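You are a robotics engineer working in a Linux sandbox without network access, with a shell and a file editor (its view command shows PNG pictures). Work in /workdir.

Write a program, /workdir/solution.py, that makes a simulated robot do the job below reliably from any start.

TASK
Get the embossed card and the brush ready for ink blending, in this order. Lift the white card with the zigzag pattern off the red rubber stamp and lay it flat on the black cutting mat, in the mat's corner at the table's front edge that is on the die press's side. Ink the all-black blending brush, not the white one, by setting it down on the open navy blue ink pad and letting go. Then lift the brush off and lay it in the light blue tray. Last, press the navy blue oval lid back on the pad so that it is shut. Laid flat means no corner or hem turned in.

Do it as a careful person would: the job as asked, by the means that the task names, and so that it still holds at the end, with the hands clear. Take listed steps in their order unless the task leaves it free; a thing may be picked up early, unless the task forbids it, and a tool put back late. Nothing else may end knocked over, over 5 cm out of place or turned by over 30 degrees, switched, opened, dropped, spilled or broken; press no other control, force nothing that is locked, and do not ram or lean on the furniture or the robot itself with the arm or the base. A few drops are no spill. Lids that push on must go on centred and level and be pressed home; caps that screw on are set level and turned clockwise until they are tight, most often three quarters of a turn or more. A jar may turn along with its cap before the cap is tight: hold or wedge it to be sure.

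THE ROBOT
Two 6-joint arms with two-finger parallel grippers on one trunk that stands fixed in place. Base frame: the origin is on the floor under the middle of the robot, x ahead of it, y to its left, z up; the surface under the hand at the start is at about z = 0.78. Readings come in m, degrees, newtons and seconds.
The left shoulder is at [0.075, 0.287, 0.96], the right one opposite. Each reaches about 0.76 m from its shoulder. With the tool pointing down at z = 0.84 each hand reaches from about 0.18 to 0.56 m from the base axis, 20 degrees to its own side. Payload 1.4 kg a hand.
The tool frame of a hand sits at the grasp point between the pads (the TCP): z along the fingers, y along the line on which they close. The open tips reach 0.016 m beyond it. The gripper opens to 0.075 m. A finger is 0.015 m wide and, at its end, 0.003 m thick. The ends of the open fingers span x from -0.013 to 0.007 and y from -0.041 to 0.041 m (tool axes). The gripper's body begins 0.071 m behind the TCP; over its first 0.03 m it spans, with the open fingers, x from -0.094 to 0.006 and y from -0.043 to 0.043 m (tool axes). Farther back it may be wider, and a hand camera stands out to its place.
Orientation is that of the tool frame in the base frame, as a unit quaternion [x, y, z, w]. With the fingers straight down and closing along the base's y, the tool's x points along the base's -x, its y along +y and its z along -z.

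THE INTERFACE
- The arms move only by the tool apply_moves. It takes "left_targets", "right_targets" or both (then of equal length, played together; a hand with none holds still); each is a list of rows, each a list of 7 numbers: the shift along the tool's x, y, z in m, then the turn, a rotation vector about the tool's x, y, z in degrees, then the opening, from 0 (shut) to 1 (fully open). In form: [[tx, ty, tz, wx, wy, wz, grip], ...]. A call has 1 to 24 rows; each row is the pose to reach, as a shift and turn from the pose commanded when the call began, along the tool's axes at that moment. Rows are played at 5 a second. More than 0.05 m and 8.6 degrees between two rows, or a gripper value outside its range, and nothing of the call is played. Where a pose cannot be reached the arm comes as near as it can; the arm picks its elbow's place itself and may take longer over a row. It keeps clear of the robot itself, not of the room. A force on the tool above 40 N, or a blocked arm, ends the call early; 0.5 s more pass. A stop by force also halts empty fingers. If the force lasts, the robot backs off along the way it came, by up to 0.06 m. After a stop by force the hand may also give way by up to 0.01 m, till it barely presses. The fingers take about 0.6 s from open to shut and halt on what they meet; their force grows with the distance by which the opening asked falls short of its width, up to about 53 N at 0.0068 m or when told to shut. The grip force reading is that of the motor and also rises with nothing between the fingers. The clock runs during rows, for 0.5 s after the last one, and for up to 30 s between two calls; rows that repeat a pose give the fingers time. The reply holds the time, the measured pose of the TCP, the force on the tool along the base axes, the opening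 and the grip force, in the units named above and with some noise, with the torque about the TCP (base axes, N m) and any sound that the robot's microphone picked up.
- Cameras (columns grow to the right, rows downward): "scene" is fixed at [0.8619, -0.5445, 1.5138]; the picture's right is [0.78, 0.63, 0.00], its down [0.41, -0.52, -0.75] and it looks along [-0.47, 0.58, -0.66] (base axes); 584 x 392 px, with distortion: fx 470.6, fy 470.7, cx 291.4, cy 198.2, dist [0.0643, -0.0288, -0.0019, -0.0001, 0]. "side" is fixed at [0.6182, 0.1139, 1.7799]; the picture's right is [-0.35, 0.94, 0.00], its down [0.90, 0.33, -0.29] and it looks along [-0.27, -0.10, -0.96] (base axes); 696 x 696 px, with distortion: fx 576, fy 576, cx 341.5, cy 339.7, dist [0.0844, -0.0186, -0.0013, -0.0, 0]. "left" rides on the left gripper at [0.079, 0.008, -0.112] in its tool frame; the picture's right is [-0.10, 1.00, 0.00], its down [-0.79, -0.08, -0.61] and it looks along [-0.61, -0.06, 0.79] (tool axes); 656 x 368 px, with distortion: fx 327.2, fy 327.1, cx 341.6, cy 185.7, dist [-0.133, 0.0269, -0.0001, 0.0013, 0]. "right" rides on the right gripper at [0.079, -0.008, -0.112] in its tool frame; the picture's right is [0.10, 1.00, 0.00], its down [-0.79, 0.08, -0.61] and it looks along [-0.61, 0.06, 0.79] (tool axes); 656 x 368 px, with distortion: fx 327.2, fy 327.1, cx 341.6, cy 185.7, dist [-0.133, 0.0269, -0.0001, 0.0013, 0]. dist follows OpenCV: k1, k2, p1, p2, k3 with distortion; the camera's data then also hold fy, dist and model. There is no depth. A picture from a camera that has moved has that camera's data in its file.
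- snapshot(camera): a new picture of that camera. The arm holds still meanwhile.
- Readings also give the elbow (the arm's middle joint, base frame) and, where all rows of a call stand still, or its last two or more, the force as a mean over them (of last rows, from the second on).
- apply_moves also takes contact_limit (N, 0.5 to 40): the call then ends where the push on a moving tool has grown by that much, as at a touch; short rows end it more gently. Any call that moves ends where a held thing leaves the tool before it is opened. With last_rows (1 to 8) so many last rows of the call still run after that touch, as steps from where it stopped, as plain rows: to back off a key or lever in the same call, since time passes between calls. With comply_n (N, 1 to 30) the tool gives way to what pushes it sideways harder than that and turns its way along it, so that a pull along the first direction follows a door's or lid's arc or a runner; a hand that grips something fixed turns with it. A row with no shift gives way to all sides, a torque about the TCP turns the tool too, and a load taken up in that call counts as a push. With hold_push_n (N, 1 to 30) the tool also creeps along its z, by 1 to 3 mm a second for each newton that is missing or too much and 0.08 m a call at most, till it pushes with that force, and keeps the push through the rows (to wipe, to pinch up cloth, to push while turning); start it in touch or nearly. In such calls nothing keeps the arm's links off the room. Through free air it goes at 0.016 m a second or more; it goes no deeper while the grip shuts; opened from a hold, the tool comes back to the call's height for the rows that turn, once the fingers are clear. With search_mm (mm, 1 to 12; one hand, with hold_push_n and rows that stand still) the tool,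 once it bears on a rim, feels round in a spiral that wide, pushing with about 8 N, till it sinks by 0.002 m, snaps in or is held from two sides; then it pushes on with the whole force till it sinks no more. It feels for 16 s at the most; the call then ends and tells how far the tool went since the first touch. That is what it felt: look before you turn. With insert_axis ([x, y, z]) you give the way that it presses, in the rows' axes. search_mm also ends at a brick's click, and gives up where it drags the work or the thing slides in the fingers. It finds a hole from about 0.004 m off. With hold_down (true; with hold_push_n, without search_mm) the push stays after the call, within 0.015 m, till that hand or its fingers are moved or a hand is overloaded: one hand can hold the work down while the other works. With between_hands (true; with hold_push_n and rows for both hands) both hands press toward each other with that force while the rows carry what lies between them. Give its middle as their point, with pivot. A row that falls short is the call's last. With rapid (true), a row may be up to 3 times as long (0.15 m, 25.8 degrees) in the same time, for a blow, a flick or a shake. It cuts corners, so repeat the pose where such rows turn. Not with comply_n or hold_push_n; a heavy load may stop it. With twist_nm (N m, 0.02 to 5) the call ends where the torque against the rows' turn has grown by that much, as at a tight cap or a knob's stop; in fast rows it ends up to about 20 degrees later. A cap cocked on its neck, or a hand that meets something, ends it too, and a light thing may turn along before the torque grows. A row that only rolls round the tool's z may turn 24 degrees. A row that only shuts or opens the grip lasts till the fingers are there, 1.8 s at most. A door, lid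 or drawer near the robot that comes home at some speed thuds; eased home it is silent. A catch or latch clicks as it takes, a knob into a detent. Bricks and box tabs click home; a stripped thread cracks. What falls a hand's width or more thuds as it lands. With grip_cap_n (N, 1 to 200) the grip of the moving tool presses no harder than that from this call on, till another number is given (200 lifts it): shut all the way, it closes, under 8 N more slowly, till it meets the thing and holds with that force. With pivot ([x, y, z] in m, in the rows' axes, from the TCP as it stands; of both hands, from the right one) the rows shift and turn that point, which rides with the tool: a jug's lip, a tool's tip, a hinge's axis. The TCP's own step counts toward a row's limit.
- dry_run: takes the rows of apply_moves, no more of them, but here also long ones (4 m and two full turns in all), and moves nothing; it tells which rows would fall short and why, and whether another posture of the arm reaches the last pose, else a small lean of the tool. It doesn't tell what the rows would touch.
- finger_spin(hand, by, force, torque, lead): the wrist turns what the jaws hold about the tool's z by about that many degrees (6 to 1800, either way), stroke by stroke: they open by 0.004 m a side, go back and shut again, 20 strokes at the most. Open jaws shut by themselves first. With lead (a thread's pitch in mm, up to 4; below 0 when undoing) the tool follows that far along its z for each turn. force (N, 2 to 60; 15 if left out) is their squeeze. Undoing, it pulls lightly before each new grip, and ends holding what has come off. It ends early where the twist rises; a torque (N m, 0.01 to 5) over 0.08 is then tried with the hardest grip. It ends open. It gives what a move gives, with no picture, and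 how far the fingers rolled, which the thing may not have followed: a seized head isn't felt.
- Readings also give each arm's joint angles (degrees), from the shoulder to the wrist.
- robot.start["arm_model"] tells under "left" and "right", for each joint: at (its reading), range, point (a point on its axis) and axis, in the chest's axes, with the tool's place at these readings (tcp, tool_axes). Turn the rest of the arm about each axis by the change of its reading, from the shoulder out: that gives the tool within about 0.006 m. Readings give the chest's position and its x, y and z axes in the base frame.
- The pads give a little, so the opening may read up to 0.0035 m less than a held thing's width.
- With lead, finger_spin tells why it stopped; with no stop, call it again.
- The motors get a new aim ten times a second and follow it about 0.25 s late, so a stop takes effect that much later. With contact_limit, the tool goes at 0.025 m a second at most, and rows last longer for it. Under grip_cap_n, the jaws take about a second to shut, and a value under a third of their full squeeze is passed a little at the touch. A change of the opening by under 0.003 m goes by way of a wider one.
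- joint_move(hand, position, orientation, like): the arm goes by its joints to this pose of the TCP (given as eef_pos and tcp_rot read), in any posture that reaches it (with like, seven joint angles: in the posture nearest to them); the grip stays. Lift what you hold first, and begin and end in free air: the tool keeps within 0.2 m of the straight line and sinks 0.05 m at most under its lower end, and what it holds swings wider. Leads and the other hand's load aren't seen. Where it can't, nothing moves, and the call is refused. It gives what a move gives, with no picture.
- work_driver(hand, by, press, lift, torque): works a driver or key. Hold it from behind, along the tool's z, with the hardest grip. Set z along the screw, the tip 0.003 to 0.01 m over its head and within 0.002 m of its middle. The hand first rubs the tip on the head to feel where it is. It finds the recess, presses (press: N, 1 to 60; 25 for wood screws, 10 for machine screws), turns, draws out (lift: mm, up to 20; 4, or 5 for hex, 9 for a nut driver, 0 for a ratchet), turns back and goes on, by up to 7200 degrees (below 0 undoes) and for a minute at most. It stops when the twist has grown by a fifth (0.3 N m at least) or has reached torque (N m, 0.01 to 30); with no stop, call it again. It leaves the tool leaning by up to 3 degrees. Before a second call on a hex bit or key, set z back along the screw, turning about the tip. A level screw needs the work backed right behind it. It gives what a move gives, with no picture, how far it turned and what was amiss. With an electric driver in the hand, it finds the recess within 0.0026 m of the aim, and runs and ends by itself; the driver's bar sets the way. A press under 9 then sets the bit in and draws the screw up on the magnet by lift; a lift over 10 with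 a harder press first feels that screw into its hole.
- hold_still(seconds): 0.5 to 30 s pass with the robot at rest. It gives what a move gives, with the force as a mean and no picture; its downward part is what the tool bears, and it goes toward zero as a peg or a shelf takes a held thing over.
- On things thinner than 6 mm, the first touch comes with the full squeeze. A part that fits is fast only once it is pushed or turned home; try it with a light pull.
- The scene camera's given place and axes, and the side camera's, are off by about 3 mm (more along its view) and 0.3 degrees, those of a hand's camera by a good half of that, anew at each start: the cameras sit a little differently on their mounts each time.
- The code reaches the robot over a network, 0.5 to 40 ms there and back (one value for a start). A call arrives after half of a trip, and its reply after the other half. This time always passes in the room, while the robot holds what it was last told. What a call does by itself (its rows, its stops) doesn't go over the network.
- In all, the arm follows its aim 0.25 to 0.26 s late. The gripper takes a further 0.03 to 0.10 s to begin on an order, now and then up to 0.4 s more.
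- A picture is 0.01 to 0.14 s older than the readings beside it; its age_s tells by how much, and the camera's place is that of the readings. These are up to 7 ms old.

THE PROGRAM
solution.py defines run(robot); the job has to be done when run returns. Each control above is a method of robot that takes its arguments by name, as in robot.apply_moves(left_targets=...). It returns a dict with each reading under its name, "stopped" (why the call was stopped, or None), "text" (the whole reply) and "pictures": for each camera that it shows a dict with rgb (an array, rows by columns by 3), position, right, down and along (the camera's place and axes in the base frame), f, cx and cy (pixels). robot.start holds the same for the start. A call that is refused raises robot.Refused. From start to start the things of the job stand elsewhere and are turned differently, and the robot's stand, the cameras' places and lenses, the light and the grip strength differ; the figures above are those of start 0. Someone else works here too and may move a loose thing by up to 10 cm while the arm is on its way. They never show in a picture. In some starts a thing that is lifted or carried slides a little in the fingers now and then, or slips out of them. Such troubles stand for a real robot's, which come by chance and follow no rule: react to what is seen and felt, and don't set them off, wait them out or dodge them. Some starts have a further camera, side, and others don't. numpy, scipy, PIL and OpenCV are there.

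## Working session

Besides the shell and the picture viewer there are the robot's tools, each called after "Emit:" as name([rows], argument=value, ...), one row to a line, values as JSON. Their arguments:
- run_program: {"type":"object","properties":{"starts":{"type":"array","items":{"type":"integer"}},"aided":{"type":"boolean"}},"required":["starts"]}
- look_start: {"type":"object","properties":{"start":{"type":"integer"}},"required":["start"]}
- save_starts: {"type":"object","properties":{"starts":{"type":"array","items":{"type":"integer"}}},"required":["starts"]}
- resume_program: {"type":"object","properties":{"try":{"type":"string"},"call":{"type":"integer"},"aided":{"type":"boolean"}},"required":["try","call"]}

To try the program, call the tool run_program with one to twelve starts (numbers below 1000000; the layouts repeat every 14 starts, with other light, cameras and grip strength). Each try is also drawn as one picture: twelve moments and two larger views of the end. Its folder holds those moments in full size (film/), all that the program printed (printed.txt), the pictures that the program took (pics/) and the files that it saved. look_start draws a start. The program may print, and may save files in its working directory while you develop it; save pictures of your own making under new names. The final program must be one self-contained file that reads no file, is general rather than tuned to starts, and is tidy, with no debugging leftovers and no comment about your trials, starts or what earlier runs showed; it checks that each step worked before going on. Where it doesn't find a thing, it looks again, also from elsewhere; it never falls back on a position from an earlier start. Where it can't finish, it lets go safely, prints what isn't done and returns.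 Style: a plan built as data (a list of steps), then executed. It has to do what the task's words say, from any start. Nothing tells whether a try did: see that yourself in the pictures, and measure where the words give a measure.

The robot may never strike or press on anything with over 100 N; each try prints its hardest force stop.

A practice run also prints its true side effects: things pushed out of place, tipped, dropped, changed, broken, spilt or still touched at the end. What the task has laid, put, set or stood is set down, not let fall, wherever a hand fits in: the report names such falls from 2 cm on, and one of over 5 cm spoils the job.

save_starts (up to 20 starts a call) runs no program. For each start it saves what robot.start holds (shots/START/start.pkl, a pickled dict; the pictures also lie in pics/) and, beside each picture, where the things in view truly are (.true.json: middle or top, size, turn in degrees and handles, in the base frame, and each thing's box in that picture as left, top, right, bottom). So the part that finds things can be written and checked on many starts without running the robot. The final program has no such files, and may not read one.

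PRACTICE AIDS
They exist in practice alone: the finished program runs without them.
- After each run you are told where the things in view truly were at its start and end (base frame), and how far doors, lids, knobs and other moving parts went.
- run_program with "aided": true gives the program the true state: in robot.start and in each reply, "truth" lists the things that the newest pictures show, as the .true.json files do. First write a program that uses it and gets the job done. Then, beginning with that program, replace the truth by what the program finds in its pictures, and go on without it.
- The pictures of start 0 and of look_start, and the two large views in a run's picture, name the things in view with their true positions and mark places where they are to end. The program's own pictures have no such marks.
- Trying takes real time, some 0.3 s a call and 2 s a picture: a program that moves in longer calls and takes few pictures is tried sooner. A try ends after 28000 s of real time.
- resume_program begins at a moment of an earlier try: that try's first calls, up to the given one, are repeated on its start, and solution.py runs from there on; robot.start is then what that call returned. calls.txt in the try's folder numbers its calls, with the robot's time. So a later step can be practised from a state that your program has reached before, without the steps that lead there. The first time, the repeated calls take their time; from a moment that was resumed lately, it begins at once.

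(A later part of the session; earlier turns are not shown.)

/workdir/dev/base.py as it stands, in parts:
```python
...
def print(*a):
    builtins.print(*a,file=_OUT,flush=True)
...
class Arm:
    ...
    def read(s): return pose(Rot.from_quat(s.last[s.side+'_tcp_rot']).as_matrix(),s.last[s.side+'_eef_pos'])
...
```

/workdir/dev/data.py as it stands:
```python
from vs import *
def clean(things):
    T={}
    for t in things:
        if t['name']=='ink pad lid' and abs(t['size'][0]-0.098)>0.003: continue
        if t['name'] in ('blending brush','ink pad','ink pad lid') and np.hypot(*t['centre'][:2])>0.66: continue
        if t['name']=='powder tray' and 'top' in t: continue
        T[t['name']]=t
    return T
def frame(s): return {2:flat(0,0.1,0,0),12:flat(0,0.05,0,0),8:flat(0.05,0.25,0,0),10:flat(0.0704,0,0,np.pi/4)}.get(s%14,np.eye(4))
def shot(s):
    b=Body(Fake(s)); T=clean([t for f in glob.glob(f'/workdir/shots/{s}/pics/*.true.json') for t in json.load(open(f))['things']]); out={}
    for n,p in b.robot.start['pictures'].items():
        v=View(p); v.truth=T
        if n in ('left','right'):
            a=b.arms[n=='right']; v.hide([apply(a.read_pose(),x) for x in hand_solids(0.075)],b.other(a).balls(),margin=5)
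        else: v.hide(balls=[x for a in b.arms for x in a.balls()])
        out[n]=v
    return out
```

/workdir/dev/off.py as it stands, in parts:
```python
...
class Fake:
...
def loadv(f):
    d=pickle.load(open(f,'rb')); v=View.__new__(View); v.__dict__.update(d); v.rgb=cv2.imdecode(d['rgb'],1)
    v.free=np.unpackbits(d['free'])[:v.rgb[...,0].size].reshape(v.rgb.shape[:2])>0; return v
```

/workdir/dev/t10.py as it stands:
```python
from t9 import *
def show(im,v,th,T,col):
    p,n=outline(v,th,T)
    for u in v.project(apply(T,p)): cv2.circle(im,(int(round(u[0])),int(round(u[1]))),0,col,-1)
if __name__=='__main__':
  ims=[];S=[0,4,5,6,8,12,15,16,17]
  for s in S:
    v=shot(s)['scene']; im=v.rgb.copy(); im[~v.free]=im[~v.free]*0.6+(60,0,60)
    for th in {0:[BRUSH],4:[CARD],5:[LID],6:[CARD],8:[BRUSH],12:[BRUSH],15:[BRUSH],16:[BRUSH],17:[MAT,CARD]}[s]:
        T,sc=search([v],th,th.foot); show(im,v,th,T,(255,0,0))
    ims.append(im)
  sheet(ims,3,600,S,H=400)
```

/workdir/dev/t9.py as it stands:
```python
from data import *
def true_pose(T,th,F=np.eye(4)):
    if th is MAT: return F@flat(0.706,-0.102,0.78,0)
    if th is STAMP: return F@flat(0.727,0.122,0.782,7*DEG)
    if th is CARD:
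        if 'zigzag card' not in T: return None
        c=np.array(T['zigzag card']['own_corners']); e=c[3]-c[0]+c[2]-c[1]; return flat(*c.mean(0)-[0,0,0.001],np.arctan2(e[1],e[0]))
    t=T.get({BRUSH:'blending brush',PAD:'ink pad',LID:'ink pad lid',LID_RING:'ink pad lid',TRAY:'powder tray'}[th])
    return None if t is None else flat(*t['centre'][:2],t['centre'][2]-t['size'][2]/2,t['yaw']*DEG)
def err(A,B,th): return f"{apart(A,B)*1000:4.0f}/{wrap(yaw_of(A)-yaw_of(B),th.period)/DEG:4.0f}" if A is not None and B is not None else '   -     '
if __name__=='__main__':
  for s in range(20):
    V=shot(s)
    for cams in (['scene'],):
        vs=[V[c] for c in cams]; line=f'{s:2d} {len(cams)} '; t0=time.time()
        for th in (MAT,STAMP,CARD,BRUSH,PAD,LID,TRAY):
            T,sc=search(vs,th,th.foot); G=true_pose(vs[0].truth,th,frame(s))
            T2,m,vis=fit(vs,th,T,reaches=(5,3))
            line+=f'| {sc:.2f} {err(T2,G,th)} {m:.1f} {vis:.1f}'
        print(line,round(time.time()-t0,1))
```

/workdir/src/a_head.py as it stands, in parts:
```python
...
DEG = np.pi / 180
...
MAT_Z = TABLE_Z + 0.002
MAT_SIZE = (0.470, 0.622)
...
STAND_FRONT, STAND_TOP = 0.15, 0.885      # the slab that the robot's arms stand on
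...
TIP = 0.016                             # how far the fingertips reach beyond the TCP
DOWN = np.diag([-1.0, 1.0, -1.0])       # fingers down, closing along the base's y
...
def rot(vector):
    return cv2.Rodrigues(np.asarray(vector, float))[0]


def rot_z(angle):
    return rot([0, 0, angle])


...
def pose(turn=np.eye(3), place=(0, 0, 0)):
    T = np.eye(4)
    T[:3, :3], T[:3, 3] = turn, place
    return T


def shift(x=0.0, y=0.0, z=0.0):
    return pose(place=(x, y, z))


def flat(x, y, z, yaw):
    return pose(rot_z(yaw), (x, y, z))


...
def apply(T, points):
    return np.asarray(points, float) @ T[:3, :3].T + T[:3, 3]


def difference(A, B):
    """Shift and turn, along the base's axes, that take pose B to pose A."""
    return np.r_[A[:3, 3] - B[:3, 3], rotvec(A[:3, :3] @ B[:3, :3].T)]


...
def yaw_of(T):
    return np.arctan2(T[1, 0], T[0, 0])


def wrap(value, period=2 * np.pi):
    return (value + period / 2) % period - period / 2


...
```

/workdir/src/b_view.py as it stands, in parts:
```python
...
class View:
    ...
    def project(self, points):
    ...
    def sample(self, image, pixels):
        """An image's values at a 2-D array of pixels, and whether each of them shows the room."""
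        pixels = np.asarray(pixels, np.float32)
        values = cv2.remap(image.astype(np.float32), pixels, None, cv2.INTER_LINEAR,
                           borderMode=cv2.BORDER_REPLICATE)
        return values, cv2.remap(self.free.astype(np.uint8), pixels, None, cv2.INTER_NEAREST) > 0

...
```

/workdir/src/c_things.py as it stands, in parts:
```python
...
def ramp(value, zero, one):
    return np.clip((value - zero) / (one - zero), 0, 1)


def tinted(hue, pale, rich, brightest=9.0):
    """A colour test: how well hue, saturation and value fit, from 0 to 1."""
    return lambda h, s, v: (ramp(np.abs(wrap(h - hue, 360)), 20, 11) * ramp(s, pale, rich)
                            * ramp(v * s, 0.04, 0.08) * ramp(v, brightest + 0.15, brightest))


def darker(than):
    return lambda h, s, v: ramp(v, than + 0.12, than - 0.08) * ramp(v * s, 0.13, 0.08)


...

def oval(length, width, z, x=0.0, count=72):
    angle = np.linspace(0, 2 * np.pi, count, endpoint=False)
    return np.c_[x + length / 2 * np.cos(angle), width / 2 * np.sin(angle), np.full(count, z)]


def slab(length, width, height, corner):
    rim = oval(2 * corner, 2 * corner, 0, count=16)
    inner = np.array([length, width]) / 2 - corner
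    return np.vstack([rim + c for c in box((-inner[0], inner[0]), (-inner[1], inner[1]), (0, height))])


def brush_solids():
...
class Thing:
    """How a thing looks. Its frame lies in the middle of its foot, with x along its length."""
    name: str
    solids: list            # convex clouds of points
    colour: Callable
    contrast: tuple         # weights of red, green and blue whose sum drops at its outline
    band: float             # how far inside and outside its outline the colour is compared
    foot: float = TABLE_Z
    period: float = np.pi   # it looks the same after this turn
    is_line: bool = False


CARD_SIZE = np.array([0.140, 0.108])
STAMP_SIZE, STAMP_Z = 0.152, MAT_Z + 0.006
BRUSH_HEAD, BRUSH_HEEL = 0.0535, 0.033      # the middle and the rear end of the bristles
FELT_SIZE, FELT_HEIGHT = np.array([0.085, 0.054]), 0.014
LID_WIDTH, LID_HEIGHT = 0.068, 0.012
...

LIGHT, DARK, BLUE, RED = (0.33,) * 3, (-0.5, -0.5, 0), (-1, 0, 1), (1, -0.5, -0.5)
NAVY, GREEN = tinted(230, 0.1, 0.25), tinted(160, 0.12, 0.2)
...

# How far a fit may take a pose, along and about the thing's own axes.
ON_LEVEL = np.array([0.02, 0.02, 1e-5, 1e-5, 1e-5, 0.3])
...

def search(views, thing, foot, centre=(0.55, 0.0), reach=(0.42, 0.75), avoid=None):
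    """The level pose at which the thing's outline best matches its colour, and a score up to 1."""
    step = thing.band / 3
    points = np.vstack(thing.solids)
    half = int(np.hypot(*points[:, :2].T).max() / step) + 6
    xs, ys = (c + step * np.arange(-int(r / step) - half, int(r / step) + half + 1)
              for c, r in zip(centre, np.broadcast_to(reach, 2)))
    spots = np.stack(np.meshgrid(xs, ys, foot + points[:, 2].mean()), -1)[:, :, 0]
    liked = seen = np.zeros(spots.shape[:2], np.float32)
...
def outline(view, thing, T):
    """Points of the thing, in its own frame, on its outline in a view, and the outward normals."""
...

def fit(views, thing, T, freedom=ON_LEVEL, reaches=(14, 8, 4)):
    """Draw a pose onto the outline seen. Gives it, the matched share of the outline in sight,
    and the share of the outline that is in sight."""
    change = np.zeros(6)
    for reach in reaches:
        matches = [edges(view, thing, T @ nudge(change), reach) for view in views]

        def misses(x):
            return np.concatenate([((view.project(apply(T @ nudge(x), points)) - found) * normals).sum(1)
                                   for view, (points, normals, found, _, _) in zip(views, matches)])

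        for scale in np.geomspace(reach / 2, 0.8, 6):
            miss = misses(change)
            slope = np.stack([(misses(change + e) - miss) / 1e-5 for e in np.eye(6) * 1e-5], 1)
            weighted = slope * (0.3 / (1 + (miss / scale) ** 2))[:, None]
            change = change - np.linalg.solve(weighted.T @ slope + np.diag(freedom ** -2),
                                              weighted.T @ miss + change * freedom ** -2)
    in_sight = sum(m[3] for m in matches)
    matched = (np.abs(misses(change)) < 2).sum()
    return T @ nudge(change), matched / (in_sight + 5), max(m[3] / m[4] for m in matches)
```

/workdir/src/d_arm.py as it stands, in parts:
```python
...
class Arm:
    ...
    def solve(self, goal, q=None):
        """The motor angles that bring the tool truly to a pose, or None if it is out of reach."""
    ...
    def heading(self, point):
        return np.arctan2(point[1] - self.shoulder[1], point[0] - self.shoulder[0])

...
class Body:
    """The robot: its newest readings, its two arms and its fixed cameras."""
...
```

View /workdir/dev/t.png

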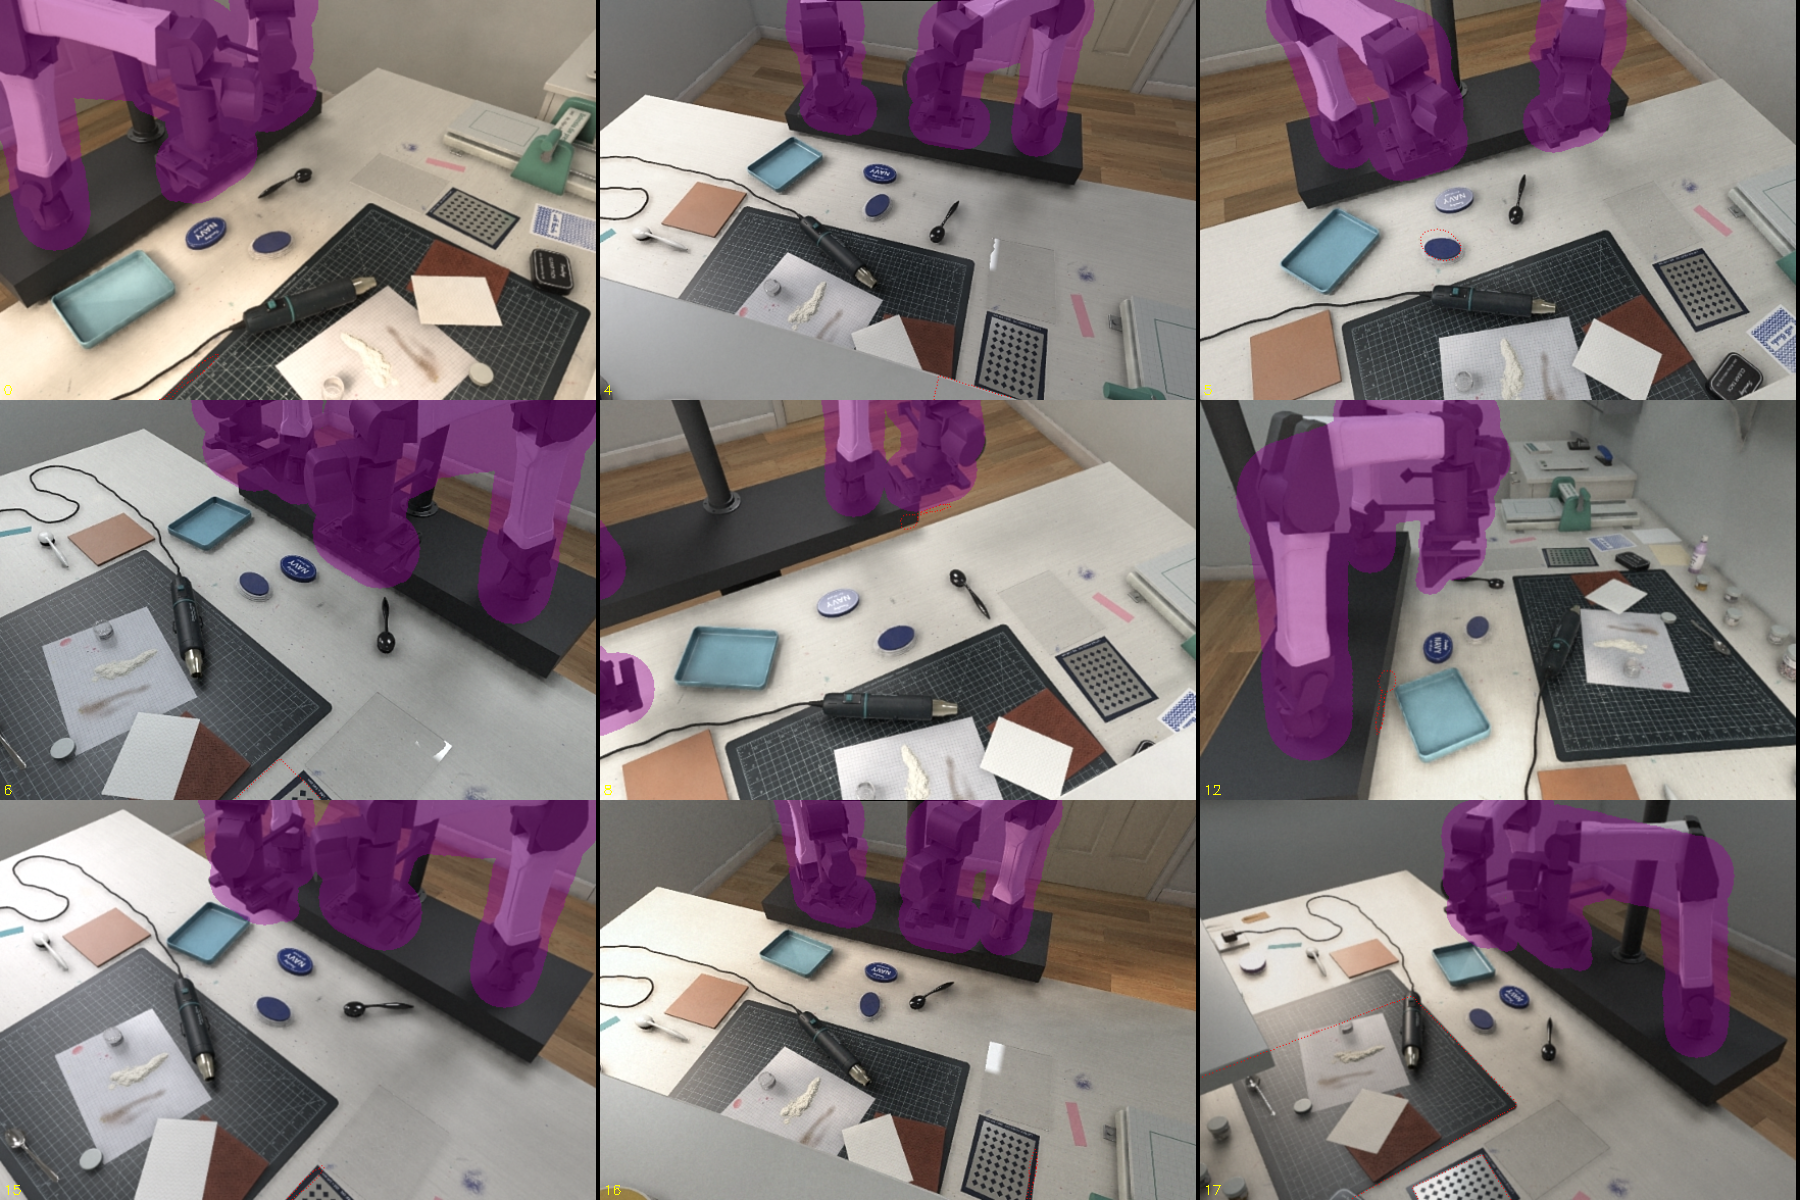

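```bash
cd /workdir; python - <<'EOF'
s=open('src/c_things.py').read()
a=s.index('def search('); b=s.index('def fit(')
s=s[:a]+'''def outline(project, thing, T, most=300):
    """Points of the thing, in its own frame, on its projected outline, and the outward normals."""
    hulls = []
    for solid in thing.solids:
        pixels = project(apply(T, solid)).astype(np.float32)
        order = cv2.convexHull(pixels, returnPoints=False)[:, 0]
        order = np.r_[order, order[0]]
        hulls.append((solid[order], pixels[order]))
    points, normals = [], []
    for corners, pixels in hulls:
        run = np.diff(pixels, axis=0)
        lengths = np.linalg.norm(run, axis=1) + 1e-6
        ends = np.r_[0, np.cumsum(lengths)]
        for along in np.arange(1.5, ends[-1] - 0.1, max(3, ends[-1] / most)):
            i = np.searchsorted(ends, along) - 1
            part, normal = (along - ends[i]) / lengths[i], np.array([run[i, 1], -run[i, 0]]) / lengths[i]
            outside = tuple((pixels[i] + part * run[i] + normal).tolist())
            if all(cv2.pointPolygonTest(other, outside, False) < 0 for _, other in hulls):
                points.append(corners[i] + part * (corners[i + 1] - corners[i]))
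                normals.append(normal)
    return np.reshape(points, (-1, 3)), np.reshape(normals, (-1, 2))


def edge_maps(views, thing, spots):
    """For 16 outward directions, how much each spot of a level looks like the thing's outline."""
    found, seen = np.zeros((2, 16, *spots.shape[:2]), np.float32)
    for view in views:
        pixels, way = view.project(spots), view.pose[:3, 3] - spots
        like, free = view.sample(thing.colour(*view.hsv), pixels)
        level = view.sample(np.log(view.balanced + 0.03) @ np.float32(thing.contrast), pixels)[0]
        steep = ramp(way[..., 2] / np.linalg.norm(way, axis=2), 0.2, 0.4)
        layers = np.dstack([like, level, free * steep * (spots[..., 0] > STAND_FRONT)]).astype(np.float32)
        shifted = [cv2.warpAffine(layers, np.float32([[1, 0, x], [0, 1, y]]), spots.shape[1::-1])
                   for x, y, _ in oval(3.2, 3.2, 0, count=16)]
        for k, (inner, outer) in enumerate(zip(shifted, shifted[8:] + shifted[:8])):
            weight = np.minimum(inner[..., 2], outer[..., 2])
            found[k] += weight * inner[..., 0] * ramp(inner[..., 1] - outer[..., 1], 0.3, 1)
            seen[k] += weight
    return (found + UNSEEN * np.maximum(1 - seen, 0)) / np.maximum(seen, 1)


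def search(views, thing, foot, centre, reach):
    """The level pose within reach of a place that best fits the pictures, and a score up to 1."""
    step = thing.grain
    points, normals = outline(lambda p: p[:, :2] / 0.0015, thing, np.eye(4), most=64)
    half = int(np.hypot(*points[:, :2].T).max() / step) + 2
    xs, ys = (c + step * np.arange(-int(r / step) - half, int(r / step) + half + 1)
              for c, r in zip(centre, np.broadcast_to(reach, 2)))
    height = np.vstack(thing.solids)[:, 2].mean()
    maps = edge_maps(views, thing, np.stack(np.meshgrid(xs, ys, foot + height), -1)[:, :, 0])
    best = (None, -1)
    for yaw in np.linspace(0, thing.period, int(thing.period * half / 1.5), endpoint=False):
        cells = np.round((points @ rot_z(yaw).T)[:, :2] / step).astype(int) + half
        ways = np.round((np.arctan2(normals[:, 1], normals[:, 0]) + yaw) * 8 / np.pi).astype(int) % 16
        score = np.zeros((len(ys) - 2 * half, len(xs) - 2 * half), np.float32)
        for way, (column, row) in zip(ways, cells):
            score += maps[way, row:row + score.shape[0], column:column + score.shape[1]]
        score = cv2.GaussianBlur(score, (3, 3), 0.5) / len(points)
        row, column = np.unravel_index(score.argmax(), score.shape)
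        if score[row, column] > best[1]:
            best = flat(xs[column + half], ys[row + half], foot, yaw), float(score[row, column])
    return best


def edges(view, thing, T, reach):
    """Look across the expected outline for the real one, up to so many pixels away.

    Gives the matched points, their normals, the pixels found, and the counts of the outline's
    points that are in sight and in all.
    """
    points, normals = outline(view.project, thing, T)
    if not len(points):
        return points, normals, normals, 0, 1
    steps = np.arange(-reach - 3, reach + 3.1, 0.5)
    lines = view.project(apply(T, points))[:, None] + normals[:, None] * steps[:, None]
    like, free = view.sample(thing.colour(*view.hsv), lines)
    colours = view.sample(view.balanced, lines)[0]
    level = np.log(colours + 0.03) @ thing.contrast
    if thing.is_line:
        strength = -ndimage.gaussian_filter1d(colours.mean(2), 1.8, axis=1, order=2)
        step = level[:, 6:-6] - np.maximum(level[:, :-12], level[:, 12:])
    else:
        strength = np.linalg.norm(ndimage.gaussian_filter1d(colours, 1.8, axis=1, order=1), axis=2)
        step = level[:, :-12] - level[:, 12:]
    fitting = like[:, :-12] * ramp(step, 0.3, 1) * free[:, :-12] * free[:, 12:]
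    rows, best = np.arange(len(points)), (strength[:, 6:-6] * fitting).argmax(1)
    before, peak, after = (strength[rows, best + 6 + i] for i in (-1, 0, 1))
    fine = np.clip((after - before) / np.maximum(4 * peak - 2 * before - 2 * after, 1e-9), -1, 1)
    found = lines[rows, best + 6] + 0.5 * fine[:, None] * normals
    in_sight = free[:, len(steps) // 2 + np.array([-6, 6])].all(1)
    good = in_sight & (fitting[rows, best] > 0.25)
    return points[good], normals[good], found[good], in_sight.sum(), len(points)


'''+s[b:]
a=s.index('LIGHT, DARK, BLUE'); b=s.index('# How far a fit')
s=s[:a]+'''NAVY, GREEN = tinted(230, 0.06, 0.14), tinted(160, 0.12, 0.2)
MAT = Thing("cutting mat", [slab(*MAT_SIZE, 0.002, 0.012)], grey(0, 0.7), (-1.2, -1.2, 0), 0.008)
STAMP = Thing("rubber stamp", [slab(STAMP_SIZE, STAMP_SIZE, 0.006, 0.002)], tinted(12, 0.15, 0.3, 0.62),
              (2.5, -1.25, -1.25), 0.004, MAT_Z, np.pi / 2)
CARD = Thing("card", [slab(*CARD_SIZE, 0.001, 0.0005)], grey(0.5, 9), (0, 1, 1), 0.003, STAMP_Z)
BRUSH = Thing("black brush", brush_solids(), grey(0, 0.4), (-0.6, -0.6, -0.6), 0.0025, period=2 * np.pi)
PAD = Thing("ink pad", [np.vstack([oval(*FELT_SIZE, z) for z in (0.0115, FELT_HEIGHT)])],
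            tinted(230, 0.12, 0.25), (-1.8, -1.8, 2.4), 0.0025)
LID = Thing("lid", [np.vstack([oval(0.097, 0.067, z) for z in (0, LID_HEIGHT)])],
            NAVY, (-2.7, -2.7, 4.4), 0.003)
LID_RING = Thing("lid's white ring", [oval(0.091, 0.0595, LID_HEIGHT)], NAVY, (3, 3, 0), 0, is_line=True)
TRAY = Thing("tray", [slab(0.180, 0.135, 0.022, 0.012)], tinted(199, 0.08, 0.18), (-5, 0, 5), 0.007)

UNSEEN = 0.3        # what a hidden stretch of an outline counts for in a search

'''+s[b:]
a=s.index('def darker('); b=s.index('def oval(')
s=s[:a]+'''def grey(darkest, brightest):
    return lambda h, s, v: (ramp(v, darkest - 0.12, darkest) * ramp(v, brightest + 0.15, brightest)
                            * ramp(v * s, 0.11 + 0.1 * v, 0.06 + 0.1 * v))


'''+s[b:]
s=s.replace('''    contrast: tuple         # weights of red, green and blue whose sum drops at its outline
    band: float             # how far inside and outside its outline the colour is compared
''','''    contrast: tuple         # weights of log red, green and blue: the sum drops by 1 at a clear outline
    grain: float            # the step of a search for it
''')
open('src/c_things.py','w').write(s)
EOF
cd dev; sed -i 's/T,sc=search(vs,th,th.foot)/T,sc=search(vs,th,th.foot,*(((0.7,0.05),(0.25,0.7)) if th in (MAT,STAMP,CARD) else ((0.38,0),(0.22,0.58))))/' t9.py; python t9.py
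```

```text
 0 1 | 0.64    3/  -1 0.9 0.5| 0.57    4/  -2 0.5 1.0| 0.91    2/  -0 0.9 1.0| 0.64    5/   1 0.9 1.0| 0.84    4/   1 0.9 1.0| 0.97    6/  -2 0.9 1.0| 0.93   16/   3 0.7 1.0 0.8
 1 1 | 0.60    6/   0 0.8 0.4| 0.58    8/   0 0.5 1.0| 0.89    5/   0 0.9 1.0| 0.86   10/   0 0.9 1.0| 0.92    6/   1 0.9 1.0| 0.72    6/  -0 0.9 1.0| 0.97    3/   0 0.9 1.0 0.7
 2 1 | 0.65   10/  -0 0.9 0.5| 0.58   10/  -0 0.6 1.0| 0.90   11/  -0 0.9 1.0| 0.84    9/  -0 0.9 1.0| 0.91   10/  -0 0.9 1.0| 0.65   11/   0 0.9 1.0| 0.96    2/  -0 0.6 1.0 0.7
 3 1 | 0.69    3/   0 0.9 0.6| 0.58    2/   1 0.5 1.0| 0.83    1/   0 0.8 0.9| 0.62    2/   2 0.9 1.0| 0.88    3/   1 0.8 1.0| 0.98    4/  -0 0.9 1.0| 0.97    5/  -0 0.7 1.0 0.7
 4 1 | 0.62    7/   0 0.7 0.6| 0.40    6/  -0 0.4 0.8| 0.71  244/ -42 0.9 0.9| 0.83    7/   0 0.9 1.0| 0.94    7/   1 0.8 1.0| 0.99    7/  -1 0.8 1.0| 0.96    7/  -2 0.8 1.0 0.7
 5 1 | 0.61    5/   0 0.9 0.5| 0.59    4/   1 0.6 1.0| 0.83    4/   0 0.9 0.9| 0.81    3/   0 0.9 1.0| 0.93    6/  -1 0.9 1.0| 0.55  154/  -9 0.4 1.0| 0.98    8/  -1 0.8 1.0 0.7
 6 1 | 0.63   10/  -0 0.6 0.5| 0.38    8/  -0 0.5 0.7| 0.73    7/   0 0.8 0.8| 0.85   14/   0 0.9 1.0| 0.95   14/  -1 0.8 1.0| 0.97   16/  -1 0.9 1.0| 0.81   21/  -0 0.9 1.0 0.7
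 7 1 | 0.60    3/  -0 0.9 0.5| 0.58    2/   1 0.5 1.0| 0.85    3/  -0 0.9 0.9| 0.74    5/  -0 0.9 1.0| 0.92    3/  -1 0.8 1.0| 0.75    3/  -1 0.9 0.9| 0.98    2/  -1 0.6 1.0 0.7
 8 1 | 0.59    5/  -0 0.9 0.5| 0.59    4/   1 0.5 1.0| 0.83    5/   0 0.9 0.9| 0.65    6/  -0 0.9 1.0| 0.90    5/   1 0.9 1.0| 0.56  168/  25 0.4 1.0| 0.98    5/   3 0.4 1.0 0.7
 9 1 | 0.74    6/   0 1.0 0.7| 0.50    1/   2 0.5 0.9| 0.85  247/ -42 0.9 0.9| 0.83    5/   0 0.9 1.0| 0.90    7/   0 0.8 1.0| 0.98    7/   0 0.8 1.0| 0.95    8/  -1 0.7 0.9 0.7
10 1 | 0.81    2/  -0 0.9 0.8| 0.53    7/  -4 0.5 1.0| 0.90    2/  -0 0.9 1.0| 0.70    6/  -1 0.9 1.0| 0.86    4/   2 0.8 1.0| 0.99    5/  -1 0.9 1.0| 0.95   13/   2 0.5 1.0 0.7
11 1 | 0.74    4/  -0 1.0 0.7| 0.43    4/  -0 0.5 0.7| 0.79    4/   0 0.8 0.9| 0.74    5/   1 0.9 1.0| 0.87    4/  -1 0.8 1.0| 0.99    5/   0 0.9 1.0| 0.97    8/   1 0.5 1.0 0.7
12 1 | 0.89   10/  -0 1.0 0.9| 0.44    7/  -3 0.5 1.0| 0.91   10/  -0 0.9 1.0| 0.52    5/-180 0.5 0.8| 0.75  122/   0 0.5 1.0| 0.98    8/   0 0.9 1.0| 0.96   15/  -1 0.4 1.0 0.6
13 1 | 0.66    5/  -0 0.9 0.5| 0.41    5/   2 0.3 1.0| 0.78  251/ -42 0.9 1.0| 0.60    3/   0 0.8 1.0| 0.85    5/  -0 0.8 1.0| 0.98    4/  -0 0.9 1.0| 0.99   12/  -2 0.6 1.0 0.6
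14 1 | 0.71    4/   0 0.9 0.6| 0.57    9/  -2 0.6 1.0| 0.90    3/   0 0.9 1.0| 0.75    3/   1 0.9 1.0| 0.90    3/   2 0.9 1.0| 0.99    3/  -1 0.9 1.0| 0.97   12/   1 0.6 1.0 0.7
15 1 | 0.66    3/  -0 1.0 0.6| 0.39    4/  -0 0.5 0.7| 0.67    4/  -0 0.8 0.8| 0.68    2/  -2 0.8 1.0| 0.90    3/  -1 0.9 1.0| 0.99    3/   1 0.9 1.0| 0.84   15/  -1 0.5 0.8 0.7
16 1 | 0.60    9/  -0 0.7 0.7| 0.44    7/  -0 0.4 0.8| 0.78  245/ -42 0.9 0.8| 0.76   10/  -0 0.9 1.0| 0.90   10/   1 0.8 1.0| 0.97   12/  -0 0.8 1.0| 0.95   16/  -0 0.7 1.0 0.7
17 1 | 0.59    7/   0 0.6 0.9| 0.49    9/  -0 0.6 1.0| 0.70    6/   0 0.8 1.0| 0.74    6/   1 0.8 1.0| 0.78    7/  -0 0.8 1.0| 0.99    7/  -0 0.8 1.0| 0.88    7/  -2 0.8 0.9 0.7
18 1 | 0.67    7/   0 0.9 0.5| 0.59    8/   1 0.5 1.0| 0.89  253/ -42 0.9 1.0| 0.83    9/   0 0.9 1.0| 0.90    6/   0 0.8 1.0| 0.73    5/  -1 0.8 0.9| 0.98    8/   0 0.7 1.0 0.7
19 1 | 0.61    5/  -0 0.9 0.5| 0.36   55/  -1 0.4 0.4| 0.77    5/  -0 0.8 0.9| 0.64    2/  -1 0.9 1.0| 0.89    2/  -1 0.8 1.0| 0.99    2/   1 0.9 1.0| 0.90    3/  -1 0.8 1.0 0.6
```

```bash
cd /workdir/dev; cat > t11.py <<'EOF'
from t10 import *
import os
for th,fs in [(PAD,['011:030 046 050 052 056 058 061 067 079 099 101 106 111 113 115','012:016 018 022']),(LID,['011:061 067 099 101 106 111 113 115 117 122 126 129 131 134 144']),(BRUSH,['011:030 033 035 040 042 044 061 067 070 075 094 097','012:016 018 022']),(TRAY,['011:081 086 094 097','012:030'])]:
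  for g in fs:
    r,l=g.split(':')
    for f in l.split():
        v=loadv(glob.glob(f'../runs/{r}*/v{f}*')[0]); G=true_pose(v.truth,th); t0=time.time()
        T,sc=search([v],th,G[2,3],G[:2,3]+[0.01,0.02],0.12)
        T2,m,vis=fit([v],th,T); d=difference(T2,G)
        line=f'{th.name} {r} {f} {sc:.2f} {err(T,G,th)} | {(d[:2]*1000).round(1)} {wrap(yaw_of(T2)-yaw_of(G),th.period)/DEG:.1f} m {m:.2f} vis {vis:.2f}'
        if th is LID:
            T3,m,vis=fit([v],LID_RING,T2,IN_SPACE,(6,4)); d=difference(T3,G)
            line+=f' | ring {(d[:3]*1000).round(1)} {wrap(yaw_of(T3)-yaw_of(G),th.period)/DEG:.1f} tilt {(T3[2,:2]/DEG).round(1)} m {m:.2f} {vis:.2f}'
        print(line,round(time.time()-t0,1))
EOF
python t11.py
```

```text
ink pad 011 030 0.56    9/  -9 | [-3.2  7.6] -1.7 m 0.91 vis 0.32 0.1
ink pad 011 046 0.57    8/   6 | [1.1 6.7] 0.0 m 0.74 vis 0.63 0.1
ink pad 011 050 0.53  115/  10 | [-112.1  -35.7] 2.6 m 0.56 vis 1.00 0.1
ink pad 011 052 0.56  116/  -4 | [-111.7  -35.7] 1.2 m 0.57 vis 1.00 0.1
ink pad 011 056 0.58  116/   1 | [-111.7  -35.8] 3.2 m 0.59 vis 1.00 0.1
ink pad 011 058 0.57  116/  -4 | [-111.7  -35.8] 2.6 m 0.59 vis 1.00 0.1
ink pad 011 061 0.65    8/   1 | [-0.3  7.7] 0.2 m 0.69 vis 1.00 0.1
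ink pad 011 067 0.66    8/   1 | [0.  8.3] 0.7 m 0.68 vis 1.00 0.1
ink pad 011 079 0.58    8/   1 | [0.2 7.9] 0.4 m 0.76 vis 0.62 0.1
ink pad 011 099 0.97    8/  -4 | [-1.   7.7] -1.2 m 0.95 vis 1.00 0.1
ink pad 011 101 0.83    8/  -4 | [-1.2  7.8] -1.7 m 0.95 vis 0.84 0.1
ink pad 011 106 0.81    8/  -4 | [-1.5  7.7] -1.9 m 0.95 vis 0.83 0.1
ink pad 011 111 0.80    8/  -4 | [-1.2  7.2] -2.5 m 0.95 vis 0.83 0.1
ink pad 011 113 0.85    8/  -4 | [-0.9  7.4] -2.7 m 0.95 vis 0.90 0.1
ink pad 011 115 0.93    5/  -4 | [-0.4  6.9] -1.8 m 0.94 vis 0.99 0.1
ink pad 012 016 0.53    4/   6 | [1.6 1.9] 0.6 m 0.81 vis 0.39 0.1
ink pad 012 018 0.94    3/   1 | [2.  1.1] 0.1 m 0.94 vis 1.00 0.1
ink pad 012 022 0.97    0/   1 | [1.1 1.1] -1.3 m 0.95 vis 1.00 0.1
lid 011 061 0.95    5/   2 | [-0.7  6.6] 0.1 m 0.93 vis 1.00 | ring [-0.8  7.1  0.3] 1.4 tilt [-1.1  0.2] m 0.86 1.00 0.1
lid 011 067 0.91    8/  12 | [0.5 7.4] 0.3 m 0.94 vis 0.90 | ring [-0.1  7.8 -0.5] 1.5 tilt [-0.9  0. ] m 0.78 1.00 0.1
lid 011 099 1.00   11/  -2 | [-0.4 13.2] -12.0 m 0.57 vis 1.00 | ring [-0.7  7.9  0.2] 0.1 tilt [-1.   0.1] m 0.95 1.00 0.1
lid 011 101 0.99   11/  -7 | [-3.1 16.3] 2.8 m 0.41 vis 1.00 | ring [-0.9  8.2  0.3] 0.2 tilt [-0.6 -0. ] m 0.96 1.00 0.1
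lid 011 106 0.92   11/   7 | [-6.8 15.9] 13.7 m 0.60 vis 0.89 | ring [-1.2  7.5  2. ] -0.5 tilt [-1.8  0.1] m 0.71 1.00 0.1
lid 011 111 0.84   11/   7 | [ 0.5 10.4] 9.4 m 0.41 vis 0.87 | ring [-0.9  7.9  0.6] 0.3 tilt [-0.5 -0.1] m 0.97 1.00 0.1
lid 011 113 0.77    8/   2 | [-2.1  7.4] 4.9 m 0.67 vis 0.72 | ring [-0.4  8.1  0.7] -0.0 tilt [-0.4 -0. ] m 0.96 0.79 0.1
lid 011 115 0.78    8/   7 | [-0.2  6.9] -0.2 m 0.87 vis 0.71 | ring [-0.   7.2  1. ] -0.2 tilt [-0.3  0. ] m 0.96 0.80 0.1
lid 011 117 0.74   11/  -0 | [ 1.2 10.8] -14.5 m 0.54 vis 0.67 | ring [0.5 5.8 0. ] 0.1 tilt [0.1 0.1] m 0.60 0.86 0.1
lid 011 122 0.76    5/   5 | [0.9 4.5] 0.4 m 0.89 vis 0.69 | ring [ 1.   5.2 -0.1] 0.4 tilt [-0.5  0. ] m 0.96 0.77 0.1
lid 011 126 0.76    8/  10 | [2.6 7.9] 6.6 m 0.61 vis 0.71 | ring [0.6 5.7 1.3] 0.3 tilt [-0.3 -0.1] m 0.96 0.76 0.1
lid 011 129 0.75    5/   5 | [0.8 5.4] 0.4 m 0.88 vis 0.69 | ring [ 1.   6.3 -0.3] 0.2 tilt [ 0.1 -0. ] m 0.96 0.78 0.1
lid 011 131 0.83   11/  -0 | [-2.8 15.5] 10.8 m 0.61 vis 0.77 | ring [0.7 4.5 4.5] -1.0 tilt [-4.3  0.4] m 0.53 0.90 0.1
lid 011 134 0.99   11/  -0 | [-0.2  6.8] 0.0 m 0.90 vis 1.00 | ring [-0.2  6.8  0.6] 0.8 tilt [-0.6  0. ] m 0.96 1.00 0.1
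lid 011 144 0.78    5/  -2 | [0.8 5.6] -1.6 m 0.94 vis 0.74 | ring [0.6 5.7 1.4] -0.4 tilt [-0.7  0. ] m 0.95 0.71 0.1
black brush 011 030 0.79   10/  -1 | [-0.3 10.5] 0.3 m 0.94 vis 0.79 0.1
black brush 011 033 0.75   10/  -1 | [-0.3 11.2] -0.4 m 0.74 vis 0.80 0.1
black brush 011 035 0.73   10/  -1 | [ 0.2 11.6] -0.5 m 0.73 vis 0.79 0.1
black brush 011 040 0.73    8/  -1 | [ 0.7 12. ] -0.6 m 0.65 vis 0.74 0.1
black brush 011 042 0.48   56/ 171 | [-44.5 -37.3] 177.5 m 0.69 vis 0.23 0.1
black brush 011 044 0.54  124/  40 | [119.8 -22.9] 49.1 m 0.26 vis 0.84 0.1
black brush 011 061 0.63  131/ 159 | [129.5 -15.2] 159.5 m 0.52 vis 0.69 0.1
black brush 011 067 0.61  131/ 159 | [129.7 -14.4] 160.2 m 0.50 vis 0.60 0.1
black brush 011 070 0.68   20/   0 | [ 0.2 18. ] 0.8 m 0.63 vis 0.89 0.1
black brush 011 075 0.74   18/   0 | [-0.1 15.9] 1.2 m 0.48 vis 0.95 0.1
black brush 011 094 0.72    5/  -3 | [-1.1  4.1] -0.0 m 0.67 vis 0.80 0.1
black brush 011 097 0.73    5/  -0 | [-1.6  4. ] 0.3 m 0.92 vis 0.80 0.1
black brush 012 016 0.67    4/  -3 | [2.6 2.3] -0.4 m 0.87 vis 0.92 0.1
black brush 012 018 0.85    6/  -1 | [1.6 1.7] -0.1 m 0.83 vis 1.00 0.1
black brush 012 022 0.64    5/   2 | [-0.3  2.4] -0.1 m 0.94 vis 1.00 0.1
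tray 011 081 0.64   13/   3 | [-2.7  1.5] -2.1 m 0.50 vis 0.45 0.1
tray 011 086 0.62   20/   3 | [-0.1 13.6] -2.4 m 0.32 vis 0.46 0.1
tray 011 094 0.56   13/   3 | [ 0.8 10.9] -1.4 m 0.42 vis 0.41 0.1
tray 011 097 0.66    7/   3 | [-2.   3.4] -2.4 m 0.54 vis 0.51 0.1
tray 012 030 0.45   27/  86 | [29.2 10.2] 89.8 m 0.35 vis 0.87 0.1
```

```bash
cd /workdir; python - <<'EOF'
s=open('src/c_things.py').read()
s=s.replace('''    is_line: bool = False
''','''    ceiling: float = np.inf
    is_line: bool = False

    def level(self, view):
        return np.minimum(np.log(view.balanced + 0.03) @ np.float32(self.contrast), self.ceiling)
''')
s=s.replace("level = view.sample(np.log(view.balanced + 0.03) @ np.float32(thing.contrast), pixels)[0]","level = view.sample(thing.level(view), pixels)[0]")
s=s.replace('''        shifted = [cv2.warpAffine(layers, np.float32([[1, 0, x], [0, 1, y]]), spots.shape[1::-1])
                   for x, y, _ in oval(3.2, 3.2, 0, count=16)]
        for k, (inner, outer) in enumerate(zip(shifted, shifted[8:] + shifted[:8])):
            weight = np.minimum(inner[..., 2], outer[..., 2])
            found[k] += weight * inner[..., 0] * ramp(inner[..., 1] - outer[..., 1], 0.3, 1)
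''','''        for k, (x, y, _) in enumerate(oval(2, 2, 0, count=16)):
            inner, outer, beyond = (cv2.warpAffine(layers, np.float32([[1, 0, cells * x], [0, 1, cells * y]]),
                                                   spots.shape[1::-1]) for cells in (1.6, -1.6, -2.6))
            weight = np.minimum(inner[..., 2], beyond[..., 2])
            drop = inner[..., 1] - np.maximum(outer[..., 1], beyond[..., 1])
            found[k] += weight * inner[..., 0] * ramp(drop, 0.3, 1)
''')
a=s.index('    steps = np.arange(-reach - 3'); b=s.index('    return points[good]')
s=s[:a]+'''    clear = int(np.clip(0.012 * view.focal / np.linalg.norm((view.pose - T)[:3, 3]), 6, 30))
    clear = 6 if thing.is_line else clear       # half pixels outside in which the drop must last
    steps = 0.5 * np.arange(-2 * reach - 6, 2 * reach + clear + 1)
    lines = view.project(apply(T, points))[:, None] + normals[:, None] * steps[:, None]
    like, free = view.sample(thing.colour(*view.hsv), lines)
    colours, level = (view.sample(image, lines)[0] for image in (view.balanced, thing.level(view)))
    at = np.arange(4 * reach + 1) + 6
    outside = np.where(free, level, -np.inf)[:, at[:, None] + np.arange(6, clear + 1)].max(2)
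    if thing.is_line:
        strength = -ndimage.gaussian_filter1d(colours.mean(2), 1.8, axis=1, order=2)
        drop = level[:, at] - np.maximum(level[:, at - 6], outside)
    else:
        strength = np.linalg.norm(ndimage.gaussian_filter1d(colours, 1.8, axis=1, order=1), axis=2)
        drop = level[:, at - 6] - outside
    both_free = free[:, at - 6] & free[:, at + 6]
    fitting = like[:, at - 6] * ramp(drop, 0.3, 1) * both_free
    rows, best = np.arange(len(points)), (strength[:, at] * fitting).argmax(1)
    before, peak, after = (strength[rows, at[best] + i] for i in (-1, 0, 1))
    fine = np.clip((after - before) / np.maximum(4 * peak - 2 * before - 2 * after, 1e-9), -1, 1)
    found = lines[rows, at[best]] + 0.5 * fine[:, None] * normals
    in_sight = both_free[:, 2 * reach]
    good = in_sight & (fitting[rows, best] > 0.25)
'''+s[b:]
s=s.replace("(-5, 0, 5), 0.007)","(-5, 0, 5), 0.007, ceiling=1.2)")
open('src/c_things.py','w').write(s)
EOF
cd dev; cat > t12.py <<'EOF'
from t10 import *
def calib(th,make,p0,items,free_z=False):
    V=[]
    for g in items:
        r,l=g.split(':')
        for f in l.split():
            v=loadv(glob.glob(f'../runs/{r}*/v{f}*')[0]); G=true_pose(v.truth,th); G[2,3]=0.78
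            V.append((v,fit([v],th,shift(*{'011':(-0.0005,0.0075),'012':(0.001,0.001)}[r])@G)[0],G))
    p=np.array(p0,float)
    for it in range(2):
        th.solids=make(p); M=[edges(v,th,T,4) for v,T,_ in V]
        def res(x):
            out=[]
            for i,((v,T,G),m) in enumerate(zip(V,M)):
                c=x[len(p)+3*i:][:3]; hull=cv2.convexHull(v.project(apply(T@flat(c[0],c[1],0,c[2]*20),make(x[:len(p)])[0])).astype(np.float32))
                out+= [cv2.pointPolygonTest(hull,tuple(u.tolist()),True) for u in m[2]]
            return np.array(out)
        x0=np.r_[p,np.zeros(3*len(V))]
        r=least_squares(lambda y:res(y-1),x0+1,loss='soft_l1',f_scale=0.4,diff_step=1e-4,x_scale=0.001,max_nfev=15); x=r.x-1; p=x[:len(p)]
    th.solids=make(p); print(th.name,p.round(5).tolist(),np.sqrt(np.median(r.fun**2)))
    print([(*(difference(T2,G)[:2]*1000).round(1).tolist(),round(float(wrap(yaw_of(T2)-yaw_of(G),np.pi)/DEG),1),round(float(m),2)) for v,T,G in V for T2,m,_ in [fit([v],th,T)]])
calib(PAD,lambda p:[np.vstack([oval(p[0],p[1],z) for z in (p[2],0.014)])],[0.085,0.054,0.0115],['011:030 046 061 067 079 099 101 106 111 113 115','012:016 018 022 024'])
calib(LID_RING,lambda p:[oval(p[0],p[1],0.012)],[0.091,0.0595],['011:061 067 099 101 106 111 113'])
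calib(LID,lambda p:[np.vstack([oval(p[0],p[1],z) for z in (0,p[2])])],[0.097,0.067,0.012],['011:061 067 099 101 106 111 113','012:022'])
calib(TRAY,lambda p:[np.vstack([slab(0.18-p[0],0.135-p[0],0,p[2]),slab(0.18-p[1],0.135-p[1],0,p[2])+[0,0,0.022]])],[0.005,0,0.012],['011:081 086 094 097','012:030 034'])
EOF
python t12.py
```

```text
ink pad [0.08435, 0.05339, 0.01027] 0.13597323957301252
[(-2.9, 7.6, -2.2, 0.91), (1.2, 6.4, -1.1, 0.75), (-0.2, 7.6, -0.3, 0.69), (0.2, 8.3, 0.1, 0.67), (0.4, 7.9, -0.7, 0.76), (-0.7, 8.0, -0.4, 0.95), (-0.9, 8.1, -0.8, 0.95), (-1.1, 8.1, -0.8, 0.95), (-0.8, 7.7, -1.2, 0.95), (-0.4, 7.9, -1.5, 0.95), (-0.0, 7.2, -0.9, 0.95), (2.2, 1.3, -0.7, 0.82), (2.0, 0.6, -0.6, 0.94), (1.0, 1.0, -0.7, 0.95), (5.8, 1.3, -0.1, 0.94)]
lid's white ring [0.09071, 0.05971] 0.10330259562679803
[(-1.0, 7.3, 0.5, 0.83), (0.0, 7.9, 1.3, 0.77), (-0.6, 8.1, 0.1, 0.95), (-0.9, 8.4, 0.1, 0.97), (-1.2, 8.4, 0.2, 0.97), (-1.0, 8.2, 0.2, 0.97), (-0.5, 8.5, -0.1, 0.96)]
lid [0.09768, 0.06725, 0.0117] 0.20978287423494335
[(-0.8, 6.9, 0.3, 0.94), (0.4, 7.5, 0.4, 0.94), (-0.7, 8.1, -0.2, 0.95), (-0.9, 8.0, 0.1, 0.87), (-1.2, 7.9, 0.1, 0.9), (-1.0, 7.7, 0.0, 0.88), (-0.6, 7.9, 0.1, 0.78), (-0.2, 0.9, -0.4, 0.87)]
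tray [-0.00315, 0.0003, 0.01305] 0.48966305704192764
[(-2.0, 1.9, -1.4, 0.7), (-2.2, 1.2, -1.3, 0.6), (-1.0, 4.0, -1.4, 0.56), (-1.8, 3.7, -1.4, 0.72), (4.2, -9.0, 0.1, 0.56), (1.1, -10.1, 0.6, 0.57)]
```

```bash
cd /workdir; python - <<'EOF'
s=open('src/c_things.py').read()
s=s.replace("np.array([0.085, 0.054]), 0.014","np.array([0.0844, 0.0534]), 0.014").replace("(0.0115, FELT_HEIGHT)","(0.0103, FELT_HEIGHT)").replace("oval(0.097, 0.067, z)","oval(0.0977, 0.0673, z)").replace("oval(0.091, 0.0595,","oval(0.0908, 0.0598,")
open('src/c_things.py','w').write(s)
EOF
cd dev; cat > t13.py <<'EOF'
from t10 import *
def green(views,mat):
    out=[]
    for side in (1,-1):
        spots=apply(mat,np.stack(np.meshgrid(np.arange(-0.5,0.35,0.01),side*np.arange(0.33,1.0,0.01),0.04),-1)[:,:,0])
        best=0
        for v in views:
            like,free=v.sample(GREEN(*v.hsv),v.project(spots))
            best=max(best,ndimage.binary_opening(free&(like>0.5),np.ones((3,3))).sum())
        out.append(int(best))
    return out
print([(s,green([V['scene']],M),green([V['side']],M),green([V['left'],V['right']],M)) for s in range(20) for V in [shot(s)] for M in [true_pose({},MAT,frame(s))]])
print([(f[-13:-4],g) for f in sorted(glob.glob('../runs/01[12]*/v*')) for g in [green([loadv(f)],true_pose({},MAT))] if max(g)])
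def slanted(heading, slope, roll): return rot_z(heading) @ rot([0, slope - np.pi / 2, 0]) @ DOWN @ rot_z(roll)
for s in (0,2,8,10):
    L=Body(Fake(s)).arms[0]; F=frame(s)
    for nm,p,h,w in (('drag',(0.713,0.075,0.789),None,0.02),('scoop',(0.615,0.112,0.782),-51,0.03),('lift',(0.63,0.1,0.845),0,0),('place',(0.512,0.067,0.808),0,0),('place2',(0.512,0.067,0.845),0,0)):
        ok=[]
        for sl in (20,24,28,32,36,40,45,50):
            P=apply(F,p); R=slanted(L.heading(P) if h is None else h*DEG+yaw_of(F),sl*DEG,np.pi/2); q=L.solve(pose(R,P-R@[0,-np.sign(R[2,1])*(w/2+0.003),TIP]))
            if q is not None:
                if not ok: q0=q
                ok.append(sl)
        print(s,nm,ok,(q0/DEG).round())
print(L.limits/DEG)
EOF
python t13.py
```

```text
[(0, [259, 0], [25, 0], [277, 0]), (1, [90, 0], [0, 0], [117, 0]), (2, [146, 0], [45, 0], [219, 0]), (3, [80, 0], [114, 0], [253, 0]), (4, [9, 0], [0, 0], [236, 0]), (5, [9, 0], [0, 0], [197, 0]), (6, [0, 0], [61, 0], [296, 0]), (7, [15, 0], [0, 0], [179, 0]), (8, [0, 0], [132, 0], [271, 0]), (9, [0, 0], [0, 0], [154, 0]), (10, [273, 0], [108, 0], [0, 0]), (11, [0, 0], [87, 0], [202, 0]), (12, [352, 0], [0, 0], [242, 0]), (13, [87, 0], [15, 0], [313, 43]), (14, [245, 0], [115, 0], [71, 38]), (15, [0, 0], [99, 0], [86, 0]), (16, [0, 0], [44, 0], [250, 0]), (17, [0, 0], [26, 0], [232, 0]), (18, [83, 0], [65, 0], [201, 0]), (19, [0, 0], [0, 0], [215, 0])]
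[('004_scene', [80, 0]), ('v004_side', [114, 0]), ('064_scene', [77, 0]), ('v064_side', [114, 0]), ('099_right', [15, 0]), ('004_scene', [80, 0]), ('v004_side', [114, 0])]
0 drag [20, 24, 28, 32, 36, 40, 45] [ 24.  68.  76. -36.  94. -88.]
0 scoop [20, 24, 28, 32] [  12.   55.  110.  -50.   53. -106.]
0 lift [20, 24, 28, 32, 36, 40, 45, 50] [ 31.  52.  99. -39. 119. -78.]
0 place [20, 24, 28, 32, 36, 40, 45, 50] [ 45.  49. 119. -52. 131. -71.]
0 place2 [20, 24, 28, 32, 36, 40, 45, 50] [ 45.  41. 120. -46. 131. -71.]
2 drag [20, 24, 28, 32, 36, 40, 45, 50] [ 16.  64.  86. -42.  95. -88.]
2 scoop [] [ 16.  64.  86. -42.  95. -88.]
2 lift [20, 24, 28, 32, 36, 40, 45, 50] [ 20.  46. 112. -49. 109. -83.]
2 place [20, 24, 28, 32, 36, 40, 45, 50] [ 32.  45. 136. -68. 120. -78.]
2 place2 [20, 24, 28, 32, 36, 40, 45, 50] [ 32.  36. 137. -61. 120. -78.]
8 drag [20, 24, 28, 32, 36, 40, 45] [  3.  71.  70. -33.  94. -88.]
8 scoop [] [  3.  71.  70. -33.  94. -88.]
8 lift [20, 24, 28, 32, 36, 40, 45, 50] [ -1.  49. 105. -46.  89. -90.]
8 place [20, 24, 28, 32, 36, 40, 45, 50] [  5.  46. 136. -72.  94. -88.]
8 place2 [20, 24, 28, 32, 36, 40, 45, 50] [  5.  36. 137. -65.  94. -88.]
10 drag [20, 24, 28, 32, 36, 40, 45, 50] [-22.  50. 127. -68.  97. -88.]
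10 scoop [20] [ -44.   44.  149.  -75.   44. -112.]
10 lift [20, 24, 28, 32, 36, 40, 45, 50] [-12.  33. 144. -65. 121. -78.]
10 place [20, 24, 28, 32, 36, 40, 45, 50] [ 10.  40. 157. -75. 141. -64.]
10 place2 [20, 24, 28, 32, 36, 40, 45, 50] [ 10.  26. 158. -63. 141. -64.]
[[-143.  -83.   24.  -83.    7. -113.]
 [ 168.  113.  170.   83.  173.  113.]]
```

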